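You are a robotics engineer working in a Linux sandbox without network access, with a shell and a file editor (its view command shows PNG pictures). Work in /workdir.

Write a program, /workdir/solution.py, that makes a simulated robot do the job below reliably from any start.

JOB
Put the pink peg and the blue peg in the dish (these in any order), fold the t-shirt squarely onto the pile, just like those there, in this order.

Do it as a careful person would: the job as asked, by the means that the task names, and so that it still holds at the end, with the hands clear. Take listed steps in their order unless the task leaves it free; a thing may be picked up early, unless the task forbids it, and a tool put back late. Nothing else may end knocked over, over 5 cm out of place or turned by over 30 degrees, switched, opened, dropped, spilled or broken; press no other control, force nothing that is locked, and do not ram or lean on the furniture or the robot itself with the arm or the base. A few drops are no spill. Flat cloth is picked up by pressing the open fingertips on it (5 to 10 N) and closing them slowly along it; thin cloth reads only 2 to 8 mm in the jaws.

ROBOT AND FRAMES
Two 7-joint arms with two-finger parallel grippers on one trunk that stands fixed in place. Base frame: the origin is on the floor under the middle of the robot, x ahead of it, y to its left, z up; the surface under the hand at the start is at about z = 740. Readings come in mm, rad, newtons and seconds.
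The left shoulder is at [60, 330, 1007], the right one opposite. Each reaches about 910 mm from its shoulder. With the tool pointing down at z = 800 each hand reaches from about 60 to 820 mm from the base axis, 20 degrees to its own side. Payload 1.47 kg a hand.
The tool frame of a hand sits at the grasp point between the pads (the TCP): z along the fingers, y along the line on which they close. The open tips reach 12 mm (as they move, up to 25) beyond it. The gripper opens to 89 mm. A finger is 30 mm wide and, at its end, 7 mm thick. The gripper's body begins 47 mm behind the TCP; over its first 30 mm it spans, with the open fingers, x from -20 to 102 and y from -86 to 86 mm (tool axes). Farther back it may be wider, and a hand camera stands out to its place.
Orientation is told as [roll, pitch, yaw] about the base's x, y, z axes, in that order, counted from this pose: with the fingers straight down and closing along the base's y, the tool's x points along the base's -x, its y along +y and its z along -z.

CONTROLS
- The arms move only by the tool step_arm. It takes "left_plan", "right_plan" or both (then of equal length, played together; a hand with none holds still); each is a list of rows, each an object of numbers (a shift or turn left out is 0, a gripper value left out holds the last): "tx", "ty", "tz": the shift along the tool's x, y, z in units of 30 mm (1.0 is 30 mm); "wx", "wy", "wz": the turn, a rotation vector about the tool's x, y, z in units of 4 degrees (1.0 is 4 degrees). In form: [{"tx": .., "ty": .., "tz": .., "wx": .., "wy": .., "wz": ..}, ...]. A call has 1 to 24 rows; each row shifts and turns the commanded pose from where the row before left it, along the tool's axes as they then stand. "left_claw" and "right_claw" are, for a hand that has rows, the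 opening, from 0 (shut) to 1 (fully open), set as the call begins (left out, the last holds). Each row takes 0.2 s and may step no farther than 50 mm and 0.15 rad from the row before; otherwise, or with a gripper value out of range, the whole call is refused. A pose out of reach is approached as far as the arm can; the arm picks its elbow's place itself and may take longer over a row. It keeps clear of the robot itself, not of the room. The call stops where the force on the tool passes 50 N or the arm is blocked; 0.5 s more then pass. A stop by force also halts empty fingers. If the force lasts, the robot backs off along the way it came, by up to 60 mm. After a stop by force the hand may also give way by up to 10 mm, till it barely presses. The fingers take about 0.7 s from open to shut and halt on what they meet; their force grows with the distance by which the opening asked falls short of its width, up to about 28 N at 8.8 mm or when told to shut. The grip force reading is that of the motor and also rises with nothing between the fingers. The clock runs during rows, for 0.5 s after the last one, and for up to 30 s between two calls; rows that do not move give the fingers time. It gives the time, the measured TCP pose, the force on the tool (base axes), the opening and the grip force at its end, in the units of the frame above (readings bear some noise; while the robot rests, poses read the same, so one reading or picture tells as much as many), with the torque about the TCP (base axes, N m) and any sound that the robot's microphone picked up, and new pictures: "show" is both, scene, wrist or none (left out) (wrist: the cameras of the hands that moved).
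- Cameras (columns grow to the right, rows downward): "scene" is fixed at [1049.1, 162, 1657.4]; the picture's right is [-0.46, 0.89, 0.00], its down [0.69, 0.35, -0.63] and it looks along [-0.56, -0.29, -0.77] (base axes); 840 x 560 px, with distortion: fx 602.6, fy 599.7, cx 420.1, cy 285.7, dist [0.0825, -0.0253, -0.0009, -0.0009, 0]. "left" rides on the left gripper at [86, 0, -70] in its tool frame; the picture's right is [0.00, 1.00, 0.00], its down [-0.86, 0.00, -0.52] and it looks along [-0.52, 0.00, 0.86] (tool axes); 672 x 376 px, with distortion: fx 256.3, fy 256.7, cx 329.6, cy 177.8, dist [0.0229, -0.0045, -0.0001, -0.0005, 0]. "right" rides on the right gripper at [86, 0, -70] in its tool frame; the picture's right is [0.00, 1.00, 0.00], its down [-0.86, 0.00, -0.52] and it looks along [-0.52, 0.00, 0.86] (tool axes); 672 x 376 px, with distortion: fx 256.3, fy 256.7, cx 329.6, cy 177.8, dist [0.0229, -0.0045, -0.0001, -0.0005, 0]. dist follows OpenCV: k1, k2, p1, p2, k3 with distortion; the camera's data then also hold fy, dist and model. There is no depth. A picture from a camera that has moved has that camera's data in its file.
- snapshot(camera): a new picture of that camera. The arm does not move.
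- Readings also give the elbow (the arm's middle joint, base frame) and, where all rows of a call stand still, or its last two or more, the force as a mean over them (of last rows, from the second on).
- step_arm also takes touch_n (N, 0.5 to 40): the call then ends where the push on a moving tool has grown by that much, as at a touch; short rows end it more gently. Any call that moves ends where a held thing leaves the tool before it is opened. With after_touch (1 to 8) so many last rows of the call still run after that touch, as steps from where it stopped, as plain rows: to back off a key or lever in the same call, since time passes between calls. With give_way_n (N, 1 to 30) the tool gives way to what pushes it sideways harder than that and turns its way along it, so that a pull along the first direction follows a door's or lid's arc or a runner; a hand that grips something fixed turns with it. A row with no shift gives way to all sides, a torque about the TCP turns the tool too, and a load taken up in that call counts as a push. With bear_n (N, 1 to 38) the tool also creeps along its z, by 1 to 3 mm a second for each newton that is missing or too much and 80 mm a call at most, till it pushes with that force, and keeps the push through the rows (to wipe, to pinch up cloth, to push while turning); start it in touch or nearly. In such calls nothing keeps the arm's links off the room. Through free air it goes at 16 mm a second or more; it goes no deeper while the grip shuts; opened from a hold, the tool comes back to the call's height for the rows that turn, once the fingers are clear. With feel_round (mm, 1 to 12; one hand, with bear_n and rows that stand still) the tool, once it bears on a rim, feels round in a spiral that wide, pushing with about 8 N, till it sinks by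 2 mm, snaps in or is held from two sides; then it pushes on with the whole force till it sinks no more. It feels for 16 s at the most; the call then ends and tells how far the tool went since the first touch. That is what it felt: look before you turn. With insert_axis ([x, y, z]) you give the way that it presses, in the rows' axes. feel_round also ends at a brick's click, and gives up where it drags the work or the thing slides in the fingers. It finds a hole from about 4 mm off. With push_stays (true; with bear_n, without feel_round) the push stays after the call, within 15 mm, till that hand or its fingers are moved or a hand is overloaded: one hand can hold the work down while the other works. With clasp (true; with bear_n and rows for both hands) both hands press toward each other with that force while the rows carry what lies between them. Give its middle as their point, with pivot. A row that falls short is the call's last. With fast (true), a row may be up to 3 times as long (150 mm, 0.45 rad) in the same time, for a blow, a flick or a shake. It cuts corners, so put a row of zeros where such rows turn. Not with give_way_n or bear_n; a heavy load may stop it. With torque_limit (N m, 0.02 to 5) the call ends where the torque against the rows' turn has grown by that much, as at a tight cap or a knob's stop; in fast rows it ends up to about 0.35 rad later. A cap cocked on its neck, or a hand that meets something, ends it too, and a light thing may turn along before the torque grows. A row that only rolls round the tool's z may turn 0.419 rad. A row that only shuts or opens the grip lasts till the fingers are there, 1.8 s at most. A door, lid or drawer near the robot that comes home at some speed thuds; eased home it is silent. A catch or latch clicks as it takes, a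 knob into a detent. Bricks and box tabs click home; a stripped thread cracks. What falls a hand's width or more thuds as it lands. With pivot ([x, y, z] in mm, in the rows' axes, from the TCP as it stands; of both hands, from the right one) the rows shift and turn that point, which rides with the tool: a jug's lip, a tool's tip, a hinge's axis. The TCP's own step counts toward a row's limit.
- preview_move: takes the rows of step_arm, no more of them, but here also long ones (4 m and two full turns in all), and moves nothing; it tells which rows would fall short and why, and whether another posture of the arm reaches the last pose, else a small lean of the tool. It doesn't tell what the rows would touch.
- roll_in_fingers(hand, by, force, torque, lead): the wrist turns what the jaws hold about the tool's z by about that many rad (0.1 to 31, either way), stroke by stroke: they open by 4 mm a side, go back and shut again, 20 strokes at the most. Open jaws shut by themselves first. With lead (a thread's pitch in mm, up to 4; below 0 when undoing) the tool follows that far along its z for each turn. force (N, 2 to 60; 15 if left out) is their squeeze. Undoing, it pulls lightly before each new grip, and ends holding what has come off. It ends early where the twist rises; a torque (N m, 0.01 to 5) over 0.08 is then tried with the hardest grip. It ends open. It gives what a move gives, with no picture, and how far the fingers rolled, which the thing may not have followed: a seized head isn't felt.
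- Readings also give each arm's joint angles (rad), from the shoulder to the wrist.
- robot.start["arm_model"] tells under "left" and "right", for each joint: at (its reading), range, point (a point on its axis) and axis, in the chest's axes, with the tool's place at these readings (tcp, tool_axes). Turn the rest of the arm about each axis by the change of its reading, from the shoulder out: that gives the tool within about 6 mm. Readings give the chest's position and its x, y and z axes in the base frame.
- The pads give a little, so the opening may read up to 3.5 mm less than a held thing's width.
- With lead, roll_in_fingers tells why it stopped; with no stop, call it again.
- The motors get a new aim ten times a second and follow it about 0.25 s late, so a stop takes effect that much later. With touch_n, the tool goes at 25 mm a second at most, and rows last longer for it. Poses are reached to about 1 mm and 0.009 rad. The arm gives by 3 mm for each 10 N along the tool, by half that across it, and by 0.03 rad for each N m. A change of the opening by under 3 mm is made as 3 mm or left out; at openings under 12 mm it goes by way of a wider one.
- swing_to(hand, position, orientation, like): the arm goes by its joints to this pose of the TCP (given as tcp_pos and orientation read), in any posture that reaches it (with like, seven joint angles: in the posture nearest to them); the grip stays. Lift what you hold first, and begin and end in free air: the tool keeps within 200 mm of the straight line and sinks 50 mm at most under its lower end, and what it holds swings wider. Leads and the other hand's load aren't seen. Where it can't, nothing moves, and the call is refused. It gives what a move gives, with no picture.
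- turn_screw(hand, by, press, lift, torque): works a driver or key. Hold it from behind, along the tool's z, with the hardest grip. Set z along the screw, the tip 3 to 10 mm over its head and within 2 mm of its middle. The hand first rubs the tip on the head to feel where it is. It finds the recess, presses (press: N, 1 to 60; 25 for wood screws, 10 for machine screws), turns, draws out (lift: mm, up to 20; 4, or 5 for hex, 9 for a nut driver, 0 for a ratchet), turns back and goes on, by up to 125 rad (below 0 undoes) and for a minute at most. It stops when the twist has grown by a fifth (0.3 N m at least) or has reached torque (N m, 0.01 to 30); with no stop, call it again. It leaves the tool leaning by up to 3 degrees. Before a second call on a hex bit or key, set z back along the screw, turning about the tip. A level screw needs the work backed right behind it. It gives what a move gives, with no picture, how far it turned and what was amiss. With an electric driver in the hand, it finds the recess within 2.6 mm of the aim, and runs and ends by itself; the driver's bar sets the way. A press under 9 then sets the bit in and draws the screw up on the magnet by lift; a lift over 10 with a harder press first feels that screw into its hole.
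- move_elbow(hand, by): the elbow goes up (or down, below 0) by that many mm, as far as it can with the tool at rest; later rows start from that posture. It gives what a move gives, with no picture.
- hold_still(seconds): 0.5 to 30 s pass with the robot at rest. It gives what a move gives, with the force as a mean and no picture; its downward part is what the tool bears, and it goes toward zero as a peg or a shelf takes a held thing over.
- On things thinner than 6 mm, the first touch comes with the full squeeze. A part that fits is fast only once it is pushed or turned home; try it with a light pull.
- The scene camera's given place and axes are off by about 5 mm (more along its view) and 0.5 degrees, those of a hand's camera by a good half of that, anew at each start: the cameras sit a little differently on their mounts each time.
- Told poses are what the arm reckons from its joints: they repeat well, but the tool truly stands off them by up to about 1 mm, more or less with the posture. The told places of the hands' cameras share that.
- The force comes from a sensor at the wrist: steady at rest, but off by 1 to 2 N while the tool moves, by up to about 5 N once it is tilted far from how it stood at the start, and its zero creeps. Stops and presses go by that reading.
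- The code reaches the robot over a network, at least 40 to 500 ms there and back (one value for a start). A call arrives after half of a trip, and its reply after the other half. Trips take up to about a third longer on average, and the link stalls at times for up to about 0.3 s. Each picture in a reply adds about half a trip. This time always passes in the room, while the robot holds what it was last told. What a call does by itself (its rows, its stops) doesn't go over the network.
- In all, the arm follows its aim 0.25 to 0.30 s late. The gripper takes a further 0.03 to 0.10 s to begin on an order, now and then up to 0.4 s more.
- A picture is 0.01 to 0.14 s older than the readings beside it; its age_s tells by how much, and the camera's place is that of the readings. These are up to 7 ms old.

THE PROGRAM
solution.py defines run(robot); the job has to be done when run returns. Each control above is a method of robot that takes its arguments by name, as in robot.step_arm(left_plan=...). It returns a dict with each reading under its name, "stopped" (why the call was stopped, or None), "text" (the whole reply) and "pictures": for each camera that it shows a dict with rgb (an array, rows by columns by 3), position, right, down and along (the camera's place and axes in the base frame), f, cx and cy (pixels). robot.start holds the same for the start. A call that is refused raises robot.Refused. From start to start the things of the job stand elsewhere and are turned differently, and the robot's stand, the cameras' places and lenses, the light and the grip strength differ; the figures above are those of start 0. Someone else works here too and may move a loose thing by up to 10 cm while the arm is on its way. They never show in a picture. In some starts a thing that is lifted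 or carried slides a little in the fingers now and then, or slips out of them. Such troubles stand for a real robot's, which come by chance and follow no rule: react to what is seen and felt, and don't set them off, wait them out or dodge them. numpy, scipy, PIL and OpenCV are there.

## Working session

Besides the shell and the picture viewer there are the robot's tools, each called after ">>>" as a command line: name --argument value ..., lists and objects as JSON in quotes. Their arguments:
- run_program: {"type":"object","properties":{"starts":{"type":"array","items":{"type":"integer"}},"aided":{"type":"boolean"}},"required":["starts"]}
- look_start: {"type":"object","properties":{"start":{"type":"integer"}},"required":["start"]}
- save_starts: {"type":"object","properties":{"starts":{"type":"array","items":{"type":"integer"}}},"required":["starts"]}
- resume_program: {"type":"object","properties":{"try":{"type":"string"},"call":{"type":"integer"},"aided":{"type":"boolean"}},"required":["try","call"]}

Start 0 reads:
t: 0.0
left_tcp_pos: [447.6, 117.7, 1023.7]
left_orientation: [0.0, 0.0, 0.0]
left_wrist_force: [0.0, 0.0, 0.0]
left_moment: [0.0, 0.0, 0.0]
left_gripper_width: 88.7
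left_gripper_force: 0.0
left_joint angles: [0.471, -0.122, 0.028, 2.012, 0.003, 1.251, -2.644]
left_elbow: [74.1, 321.0, 1304.0]
right_tcp_pos: [362.2, -149.4, 1108.7]
right_orientation: [0.0, -0.002, 0.0]
right_wrist_force: [0.0, 0.0, 0.0]
right_moment: [0.0, 0.0, 0.0]
right_gripper_width: 88.7
right_gripper_force: 0.0
right_joint angles: [0.997, -0.45, -0.344, 2.039, -0.148, 1.529, -2.449]
right_elbow: [30.0, -409.0, 1292.0]
chest position: [-0.1, 0.0, 1007.0]
chest axes: [[1.0, 0.0, 0.0], [0.0, 1.0, 0.0], [0.0, 0.0, 1.0]]
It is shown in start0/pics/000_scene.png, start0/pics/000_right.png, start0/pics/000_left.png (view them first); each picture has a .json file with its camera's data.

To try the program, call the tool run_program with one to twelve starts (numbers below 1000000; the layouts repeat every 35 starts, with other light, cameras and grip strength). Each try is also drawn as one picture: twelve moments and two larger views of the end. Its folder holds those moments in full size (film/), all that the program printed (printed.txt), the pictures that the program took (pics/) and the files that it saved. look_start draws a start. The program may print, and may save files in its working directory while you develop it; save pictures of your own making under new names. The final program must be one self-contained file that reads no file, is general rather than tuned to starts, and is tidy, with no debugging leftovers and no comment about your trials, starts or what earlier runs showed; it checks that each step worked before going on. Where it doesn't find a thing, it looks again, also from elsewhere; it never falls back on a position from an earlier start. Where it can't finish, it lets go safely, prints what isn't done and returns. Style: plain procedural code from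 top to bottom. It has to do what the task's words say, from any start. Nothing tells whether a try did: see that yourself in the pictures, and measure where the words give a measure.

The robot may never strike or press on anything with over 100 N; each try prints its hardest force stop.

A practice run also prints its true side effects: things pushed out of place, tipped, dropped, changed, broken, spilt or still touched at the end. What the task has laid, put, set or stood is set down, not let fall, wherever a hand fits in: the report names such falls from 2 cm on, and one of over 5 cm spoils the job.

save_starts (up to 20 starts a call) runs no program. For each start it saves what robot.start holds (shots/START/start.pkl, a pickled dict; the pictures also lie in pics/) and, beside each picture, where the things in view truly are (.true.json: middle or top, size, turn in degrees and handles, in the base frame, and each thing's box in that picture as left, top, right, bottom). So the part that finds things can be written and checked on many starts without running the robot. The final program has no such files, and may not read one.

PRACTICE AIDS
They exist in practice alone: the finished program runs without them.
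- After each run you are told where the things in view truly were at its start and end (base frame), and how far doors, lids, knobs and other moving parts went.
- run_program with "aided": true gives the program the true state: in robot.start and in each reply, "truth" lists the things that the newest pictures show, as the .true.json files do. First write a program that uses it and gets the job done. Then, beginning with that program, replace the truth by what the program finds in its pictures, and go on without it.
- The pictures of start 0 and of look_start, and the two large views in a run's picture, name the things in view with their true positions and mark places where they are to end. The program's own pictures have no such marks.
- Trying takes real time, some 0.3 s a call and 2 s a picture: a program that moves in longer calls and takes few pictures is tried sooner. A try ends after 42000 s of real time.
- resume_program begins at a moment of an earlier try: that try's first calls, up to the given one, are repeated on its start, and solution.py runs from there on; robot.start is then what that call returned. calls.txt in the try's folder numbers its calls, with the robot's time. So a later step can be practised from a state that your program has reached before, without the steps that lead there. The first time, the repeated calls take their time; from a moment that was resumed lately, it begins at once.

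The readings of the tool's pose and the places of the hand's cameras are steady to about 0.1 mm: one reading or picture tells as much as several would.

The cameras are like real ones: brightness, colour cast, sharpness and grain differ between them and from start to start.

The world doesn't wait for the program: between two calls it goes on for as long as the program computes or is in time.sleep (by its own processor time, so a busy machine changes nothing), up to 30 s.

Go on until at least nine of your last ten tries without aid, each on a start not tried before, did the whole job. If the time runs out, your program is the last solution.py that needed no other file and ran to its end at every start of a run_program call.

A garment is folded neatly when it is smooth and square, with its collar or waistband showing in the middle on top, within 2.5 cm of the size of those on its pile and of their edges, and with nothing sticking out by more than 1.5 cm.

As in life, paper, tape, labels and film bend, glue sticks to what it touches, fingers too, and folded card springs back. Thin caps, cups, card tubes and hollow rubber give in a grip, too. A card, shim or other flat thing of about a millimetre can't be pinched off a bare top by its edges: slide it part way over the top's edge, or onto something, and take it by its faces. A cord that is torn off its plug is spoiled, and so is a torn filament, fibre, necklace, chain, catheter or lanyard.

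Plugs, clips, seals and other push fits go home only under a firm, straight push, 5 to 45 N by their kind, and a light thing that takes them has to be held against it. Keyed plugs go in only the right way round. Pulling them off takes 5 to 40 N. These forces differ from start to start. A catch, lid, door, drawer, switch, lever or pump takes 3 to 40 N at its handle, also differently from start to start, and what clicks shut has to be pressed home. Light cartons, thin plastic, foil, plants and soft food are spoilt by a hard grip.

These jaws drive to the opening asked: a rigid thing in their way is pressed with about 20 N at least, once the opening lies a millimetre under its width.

```bash
cd /workdir; ls -laR . | head -50; nproc; free -g; python3 -V
```

```text
.:
total 16
drwxr-xr-x  4 agent agent 4096 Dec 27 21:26 .
drwxr-xr-x 22 root  root  4096 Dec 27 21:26 ..
drwxr-xr-x  2 agent agent 4096 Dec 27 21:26 pics
drwxr-xr-x  3 agent agent 4096 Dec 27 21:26 start0

./pics:
total 8
drwxr-xr-x 2 agent agent 4096 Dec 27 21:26 .
drwxr-xr-x 4 agent agent 4096 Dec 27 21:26 ..

./start0:
total 12
drwxr-xr-x 3 agent agent 4096 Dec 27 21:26 .
drwxr-xr-x 4 agent agent 4096 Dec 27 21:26 ..
drwxr-xr-x 2 agent agent 4096 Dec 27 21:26 pics

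./start0/pics:
total 1172
drwxr-xr-x 2 agent agent   4096 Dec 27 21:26 .
drwxr-xr-x 3 agent agent   4096 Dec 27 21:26 ..
-rw-r--r-- 1 agent agent    274 Jan  1  1970 000_left.json
-rw-r--r-- 1 agent agent 292653 Jan  1  1970 000_left.png
-rw-r--r-- 1 agent agent    274 Jan  1  1970 000_right.json
-rw-r--r-- 1 agent agent 308862 Jan  1  1970 000_right.png
-rw-r--r-- 1 agent agent    277 Jan  1  1970 000_scene.json
-rw-r--r-- 1 agent agent 571810 Jan  1  1970 000_scene.png
2
               total        used        free      shared  buff/cache   available
Mem:               3           0           3           0           0           3
Swap:              0           0           0
Python 3.13.15
```

View /workdir/start0/pics/000_scene.png

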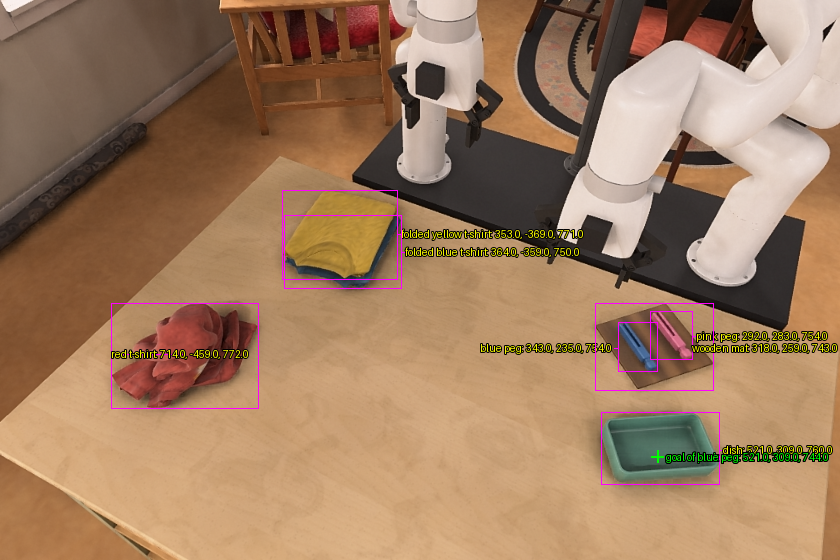

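View /workdir/start0/pics/000_left.png

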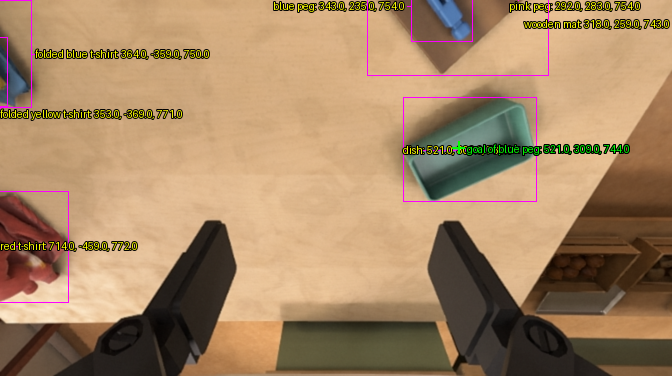

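View /workdir/start0/pics/000_right.png

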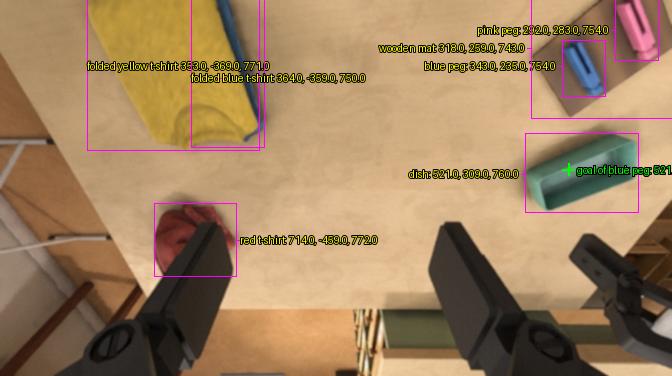

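>>> save_starts --starts '[0,1,2,3,4,5,6,7,8,9,10,11,12,13,14,15,16,17,18,19]'

```text
shots/0: start.pkl, pics/000_scene.true.json, pics/000_right.true.json, pics/000_left.true.json
shots/1: start.pkl, pics/000_scene.true.json, pics/000_right.true.json, pics/000_left.true.json
shots/2: start.pkl, pics/000_scene.true.json, pics/000_right.true.json, pics/000_left.true.json
shots/3: start.pkl, pics/000_scene.true.json, pics/000_right.true.json, pics/000_left.true.json
shots/4: start.pkl, pics/000_scene.true.json, pics/000_right.true.json, pics/000_left.true.json
shots/5: start.pkl, pics/000_scene.true.json, pics/000_right.true.json, pics/000_left.true.json
shots/6: start.pkl, pics/000_scene.true.json, pics/000_right.true.json, pics/000_left.true.json
shots/7: start.pkl, pics/000_scene.true.json, pics/000_right.true.json, pics/000_left.true.json
shots/8: start.pkl, pics/000_scene.true.json, pics/000_right.true.json, pics/000_left.true.json
shots/9: start.pkl, pics/000_scene.true.json, pics/000_right.true.json, pics/000_left.true.json
shots/10: start.pkl, pics/000_scene.true.json, pics/000_right.true.json, pics/000_left.true.json
shots/11: start.pkl, pics/000_scene.true.json, pics/000_right.true.json, pics/000_left.true.json
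shots/12: start.pkl, pics/000_scene.true.json, pics/000_right.true.json, pics/000_left.true.json
shots/13: start.pkl, pics/000_scene.true.json, pics/000_right.true.json, pics/000_left.true.json
shots/14: start.pkl, pics/000_scene.true.json, pics/000_right.true.json, pics/000_left.true.json
shots/15: start.pkl, pics/000_scene.true.json, pics/000_right.true.json, pics/000_left.true.json
shots/16: start.pkl, pics/000_scene.true.json, pics/000_right.true.json, pics/000_left.true.json
shots/17: start.pkl, pics/000_scene.true.json, pics/000_right.true.json, pics/000_left.true.json
shots/18: start.pkl, pics/000_scene.true.json, pics/000_right.true.json, pics/000_left.true.json
shots/19: start.pkl, pics/000_scene.true.json, pics/000_right.true.json, pics/000_left.true.json
```

```bash
cd /workdir; cat start0/pics/*.json; pip list 2>/dev/null
```

```text
{"position": [361.3, 118.5, 1093.1], "right": [0.0013, 1.0, 0.0005], "down": [0.8556, -0.0014, 0.5178], "along": [0.5178, -0.0003, -0.8556], "f": 256.3, "cx": 329.6, "cy": 177.8, "fy": 256.7, "dist": [0.0229, -0.0045, -0.0001, -0.0005, 0], "model": "radial", "age_s": 0.023}{"position": [275.9, -149.3, 1178.3], "right": [0.0018, 1.0, 0.0009], "down": [0.8543, -0.002, 0.5198], "along": [0.5198, -0.0001, -0.8543], "f": 256.3, "cx": 329.6, "cy": 177.8, "fy": 256.7, "dist": [0.0229, -0.0045, -0.0001, -0.0005, 0], "model": "radial", "age_s": 0.048}{"position": [1049.1, 162.0, 1657.4], "right": [-0.4576, 0.8892, 0.0], "down": [0.6873, 0.3537, -0.6345], "along": [-0.5642, -0.2903, -0.7729], "f": 602.6, "cx": 420.1, "cy": 285.7, "fy": 599.7, "dist": [0.0825, -0.0253, -0.0009, -0.0009, 0], "model": "radial", "age_s": 0.037}
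```

>>> save_starts --starts '[20,21,22,23,24,25,26,27,28,29,30,31,32,33,34,35,36,37,38,39]'

```text
shots/20: start.pkl, pics/000_scene.true.json, pics/000_right.true.json, pics/000_left.true.json
shots/21: start.pkl, pics/000_scene.true.json, pics/000_right.true.json, pics/000_left.true.json
shots/22: start.pkl, pics/000_scene.true.json, pics/000_right.true.json, pics/000_left.true.json
shots/23: start.pkl, pics/000_scene.true.json, pics/000_right.true.json, pics/000_left.true.json
shots/24: start.pkl, pics/000_scene.true.json, pics/000_right.true.json, pics/000_left.true.json
shots/25: start.pkl, pics/000_scene.true.json, pics/000_right.true.json, pics/000_left.true.json
shots/26: start.pkl, pics/000_scene.true.json, pics/000_right.true.json, pics/000_left.true.json
shots/27: start.pkl, pics/000_scene.true.json, pics/000_right.true.json, pics/000_left.true.json
shots/28: start.pkl, pics/000_scene.true.json, pics/000_right.true.json, pics/000_left.true.json
shots/29: start.pkl, pics/000_scene.true.json, pics/000_right.true.json, pics/000_left.true.json
shots/30: start.pkl, pics/000_scene.true.json, pics/000_right.true.json, pics/000_left.true.json
shots/31: start.pkl, pics/000_scene.true.json, pics/000_right.true.json, pics/000_left.true.json
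shots/32: start.pkl, pics/000_scene.true.json, pics/000_right.true.json, pics/000_left.true.json
shots/33: start.pkl, pics/000_scene.true.json, pics/000_right.true.json, pics/000_left.true.json
shots/34: start.pkl, pics/000_scene.true.json, pics/000_right.true.json, pics/000_left.true.json
shots/35: start.pkl, pics/000_scene.true.json, pics/000_right.true.json, pics/000_left.true.json
shots/36: start.pkl, pics/000_scene.true.json, pics/000_right.true.json, pics/000_left.true.json
shots/37: start.pkl, pics/000_scene.true.json, pics/000_right.true.json, pics/000_left.true.json
shots/38: start.pkl, pics/000_scene.true.json, pics/000_right.true.json, pics/000_left.true.json
shots/39: start.pkl, pics/000_scene.true.json, pics/000_right.true.json, pics/000_left.true.json
```

```bash
cd /workdir; ls shots/0 shots/0/pics; cat shots/0/pics/000_scene.true.json; python3 -c "
import pickle
d=pickle.load(open('shots/0/start.pkl','rb'))
for k,v in d.items():
    if k!='pictures': print(k,':',v)
for k,v in d['pictures'].items(): print(k,{a:(b if a!='rgb' else b.shape) for a,b in v.items()})
"; python3 -c "
import sys,pkgutil
print([m.name for m in pkgutil.iter_modules() if 'site-packages' in str(m.module_finder)])
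import cv2,scipy,numpy;print(cv2.__version__,scipy.__version__,numpy.__version__)"; which gcc g++ cc
```

```text
shots/0:
pics
start.pkl

shots/0/pics:
000_left.json
000_left.png
000_left.true.json
000_right.json
000_right.png
000_right.true.json
000_scene.json
000_scene.png
000_scene.true.json
{"time_s": 0.0, "things": [{"name": "pink peg", "centre": [292.0, 283.0, 754.0], "size": [100.0, 16.0, 16.0], "yaw": -133.0, "tilt": 0, "foot_top_z": [746.0, 762.0], "box": [650, 311, 692, 359]}, {"name": "line dish", "top": [521.0, 309.0, 744.0], "size": [142.0, 82.0], "yaw": -58.0}, {"name": "blue peg", "centre": [343.0, 235.0, 754.0], "size": [100.0, 16.0, 16.0], "yaw": -133.0, "tilt": 0, "foot_top_z": [746.0, 762.0], "box": [618, 322, 657, 371]}, {"name": "red t-shirt", "centre": [714.0, -459.0, 772.0], "corners": [[601.0, -454.0, 744.0], [805.0, -548.0, 748.0], [822.0, -459.0, 742.0], [609.0, -397.0, 743.0]], "top_z": 851.0, "own_corners": [[643.0, -495.0, 741.0], [706.0, -459.0, 741.0], [799.0, -530.0, 741.0], [633.0, -411.0, 741.0]], "lies_open": 0.21, "neck": [800.0, -446.0, 745.0], "box": [111, 303, 258, 408]}, {"name": "dish", "centre": [521.0, 309.0, 760.0], "size": [150.0, 90.0, 40.0], "yaw": -58.0, "tilt": 0, "foot_top_z": [740.0, 780.0], "box": [601, 412, 719, 484]}, {"name": "wooden mat", "centre": [318.0, 259.0, 743.0], "size": [140.0, 150.0, 6.0], "yaw": -133.0, "tilt": 0, "foot_top_z": [740.0, 746.0], "box": [595, 303, 713, 390]}, {"name": "folded yellow t-shirt", "centre": [353.0, -369.0, 771.0], "size": [189.0, 229.0, 21.0], "yaw": -82.0, "tilt": 0, "foot_top_z": [761.0, 782.0], "box": [282, 190, 397, 279]}, {"name": "folded blue t-shirt", "centre": [364.0, -359.0, 750.0], "size": [189.0, 229.0, 21.0], "yaw": -85.0, "tilt": 0, "foot_top_z": [738.0, 762.0], "box":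 [284, 215, 401, 288]}]}stopped : None
text : t: 0.0
left_tcp_pos: [447.6, 117.7, 1023.7]
left_orientation: [0.0, 0.0, 0.0]
left_wrist_force: [0.0, 0.0, 0.0]
left_moment: [0.0, 0.0, 0.0]
left_gripper_width: 88.7
left_gripper_force: 0.0
left_joint angles: [0.471, -0.122, 0.028, 2.012, 0.003, 1.251, -2.644]
left_elbow: [74.1, 321.0, 1304.0]
right_tcp_pos: [362.2, -149.4, 1108.7]
right_orientation: [0.0, -0.002, 0.0]
right_wrist_force: [0.0, 0.0, 0.0]
right_moment: [0.0, 0.0, 0.0]
right_gripper_width: 88.7
right_gripper_force: 0.0
right_joint angles: [0.997, -0.45, -0.344, 2.039, -0.148, 1.529, -2.449]
right_elbow: [30.0, -409.0, 1292.0]
chest position: [-0.1, 0.0, 1007.0]
chest axes: [[1.0, 0.0, 0.0], [0.0, 1.0, 0.0], [0.0, 0.0, 1.0]]
t : 0.0
left_tcp_pos : [447.6, 117.7, 1023.7]
left_orientation : [0.0, 0.0, 0.0]
left_wrist_force : [0.0, 0.0, 0.0]
left_moment : [0.0, 0.0, 0.0]
left_gripper_width : 88.7
left_gripper_force : 0.0
left_joint angles : [0.471, -0.122, 0.028, 2.012, 0.003, 1.251, -2.644]
left_elbow : [74.1, 321.0, 1304.0]
right_tcp_pos : [362.2, -149.4, 1108.7]
right_orientation : [0.0, -0.002, 0.0]
right_wrist_force : [0.0, 0.0, 0.0]
right_moment : [0.0, 0.0, 0.0]
right_gripper_width : 88.7
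right_gripper_force : 0.0
right_joint angles : [0.997, -0.45, -0.344, 2.039, -0.148, 1.529, -2.449]
right_elbow : [30.0, -409.0, 1292.0]
chest position : [-0.1, 0.0, 1007.0]
chest axes : [[1.0, 0.0, 0.0], [0.0, 1.0, 0.0], [0.0, 0.0, 1.0]]
arm_model : {'left': {'at': [0.47176, -0.1227, 0.02758, 2.01271, 0.00384, 1.25123, -2.644], 'range': [[-3.05433, 3.05433], [-2.02458, 2.05949], [-3.05433, 3.05433], [-0.05236, 3.15905], [-3.05433, 3.05433], [-1.65806, 3.10669], [-3.05433, 3.05433]], 'point': [[60.0, 330.0, 0.0], [60.0, 330.0, 0.0], [28.1, 346.3, 290.8], [73.8, 321.3, 297.2], [380.7, 154.1, 263.3], [380.7, 154.1, 263.3], [447.5, 117.8, 166.3]], 'axis': [[0.0, 0.0, -1.0], [0.4545, 0.8908, 0.0], [0.109, -0.0556, -0.9925], [0.4787, 0.878, 0.0034], [-0.8341, 0.4536, 0.3139], [0.4776, 0.8786, -0.0003], [-0.0001, 0.0004, 1.0]], 'slides': [False, False, False, False, False, False, False], 'tcp': [447.5, 117.7, 16.5], 'tool_axes': [[-1.0, 0.0003, -0.0001], [0.0003, 1.0, -0.0004], [0.0001, -0.0004, -1.0]]}, 'right': {'at': [0.99658, -0.45082, -0.34313, 2.0382, -0.14853, 1.52943, -2.44922], 'range': [[-3.05433, 3.05433], [-2.02458, 2.05949], [-3.05433, 3.05433], [-0.05236, 3.15905], [-3.05433, 3.05433], [-1.65806, 3.10669], [-3.05433, 3.05433]], 'point': [[60.0, -330.0, 0.0], [60.0, -330.0, 0.0], [-9.3, -437.2, 263.7], [29.7, -409.4, 285.3], [302.9, -198.0, 348.4], [302.9, -198.0, 348.4], [361.6, -149.6, 251.6]], 'axis': [[0.0, 0.0, 1.0], [-0.8397, 0.5431, 0.0], [-0.2367, -0.3659, 0.9001], [-0.6263, 0.7657, 0.1466], [0.7697, 0.6371, -0.0393], [-0.6377, 0.7703, -0.0014], [0.0024, 0.0002, -1.0]], 'slides': [False, False, False, False, False, False, False], 'tcp': [362.0, -149.5, 101.8], 'tool_axes': [[-1.0, 0.0008, -0.0024], [0.0008, 1.0, 0.0002], [0.0024, 0.0002, -1.0]]}}
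scene {'position': array([1049.1,  162. , 1657.4]), 'right': array([-0.4576,  0.8892,  0.    ]), 'down': array([ 0.6873,  0.3537, -0.6345]), 'along': array([-0.5642, -0.2903, -0.7729]), 'f': 602.6, 'cx': 420.1, 'cy': 285.7, 'fy': 599.7, 'dist': array([ 0.0825, -0.0253, -0.0009, -0.0009,  0.    ]), 'model': 'radial', 'age_s': 0.037, 'rgb': (560, 840, 3)}
right {'position': array([ 275.9, -149.3, 1178.3]), 'right': array([1.8e-03, 1.0e+00, 9.0e-04]), 'down': array([ 0.8543, -0.002 ,  0.5198]), 'along': array([ 5.198e-01, -1.000e-04, -8.543e-01]), 'f': 256.3, 'cx': 329.6, 'cy': 177.8, 'fy': 256.7, 'dist': array([ 0.0229, -0.0045, -0.0001, -0.0005,  0.    ]), 'model': 'radial', 'age_s': 0.048, 'rgb': (376, 672, 3)}
left {'position': array([ 361.3,  118.5, 1093.1]), 'right': array([1.3e-03, 1.0e+00, 5.0e-04]), 'down': array([ 0.8556, -0.0014,  0.5178]), 'along': array([ 5.178e-01, -3.000e-04, -8.556e-01]), 'f': 256.3, 'cx': 329.6, 'cy': 177.8, 'fy': 256.7, 'dist': array([ 0.0229, -0.0045, -0.0001, -0.0005,  0.    ]), 'model': 'radial', 'age_s': 0.023, 'rgb': (376, 672, 3)}
['OpenGL', 'PIL', 'absl', 'etils', 'fsspec', 'glfw', 'importlib_resources', 'mujoco', 'numpy', 'scipy', 'typing_extensions', 'zipp']
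4.12.0 1.16.1 2.3.5which: no gcc in (/usr/local/sbin:/usr/local/bin:/usr/sbin:/usr/bin:/sbin:/bin)
which: no g++ in (/usr/local/sbin:/usr/local/bin:/usr/sbin:/usr/bin:/sbin:/bin)
which: no cc in (/usr/local/sbin:/usr/local/bin:/usr/sbin:/usr/bin:/sbin:/bin)
```

```bash
cd /workdir; mkdir -p dev viz; cat > dev/mont.py <<'EOF'
import sys,cv2,numpy as np
def mont(ims,cols,labels=None,w=None):
    out=[]
    for i,im in enumerate(ims):
        if isinstance(im,str): im=cv2.imread(im)
        if w: im=cv2.resize(im,(w,int(im.shape[0]*w/im.shape[1])),interpolation=cv2.INTER_AREA if w<im.shape[1] else cv2.INTER_CUBIC)
        im=im.copy()
        if labels is not None:
            cv2.putText(im,str(labels[i]),(4,16),0,0.55,(0,0,0),3);cv2.putText(im,str(labels[i]),(4,16),0,0.55,(255,255,255),1)
        out.append(im)
    H=max(i.shape[0] for i in out);W=max(i.shape[1] for i in out)
    rows=(len(out)+cols-1)//cols
    M=np.zeros((H*rows,W*cols,3),np.uint8)
    for k,im in enumerate(out):
        r,c=divmod(k,cols);M[r*H:r*H+im.shape[0],c*W:c*W+im.shape[1]]=im
    return M
if __name__=='__main__':
    o,cols,w=sys.argv[1],int(sys.argv[2]),int(sys.argv[3])
    fs=sys.argv[4:]
    cv2.imwrite(o,mont(fs,cols,[f.split('/')[-1][:-4] for f in fs],w or None))
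EOF
python3 -c "
import sys;sys.path.insert(0,'dev')
from mont import *
for k in range(3):
    r=range(k*12,k*12+12)
    cv2.imwrite(f'viz/s{k}.jpg',mont([f'shots/{i}/pics/000_scene.png' for i in r],3,list(r),640))
"
```

```text
(no output)
```

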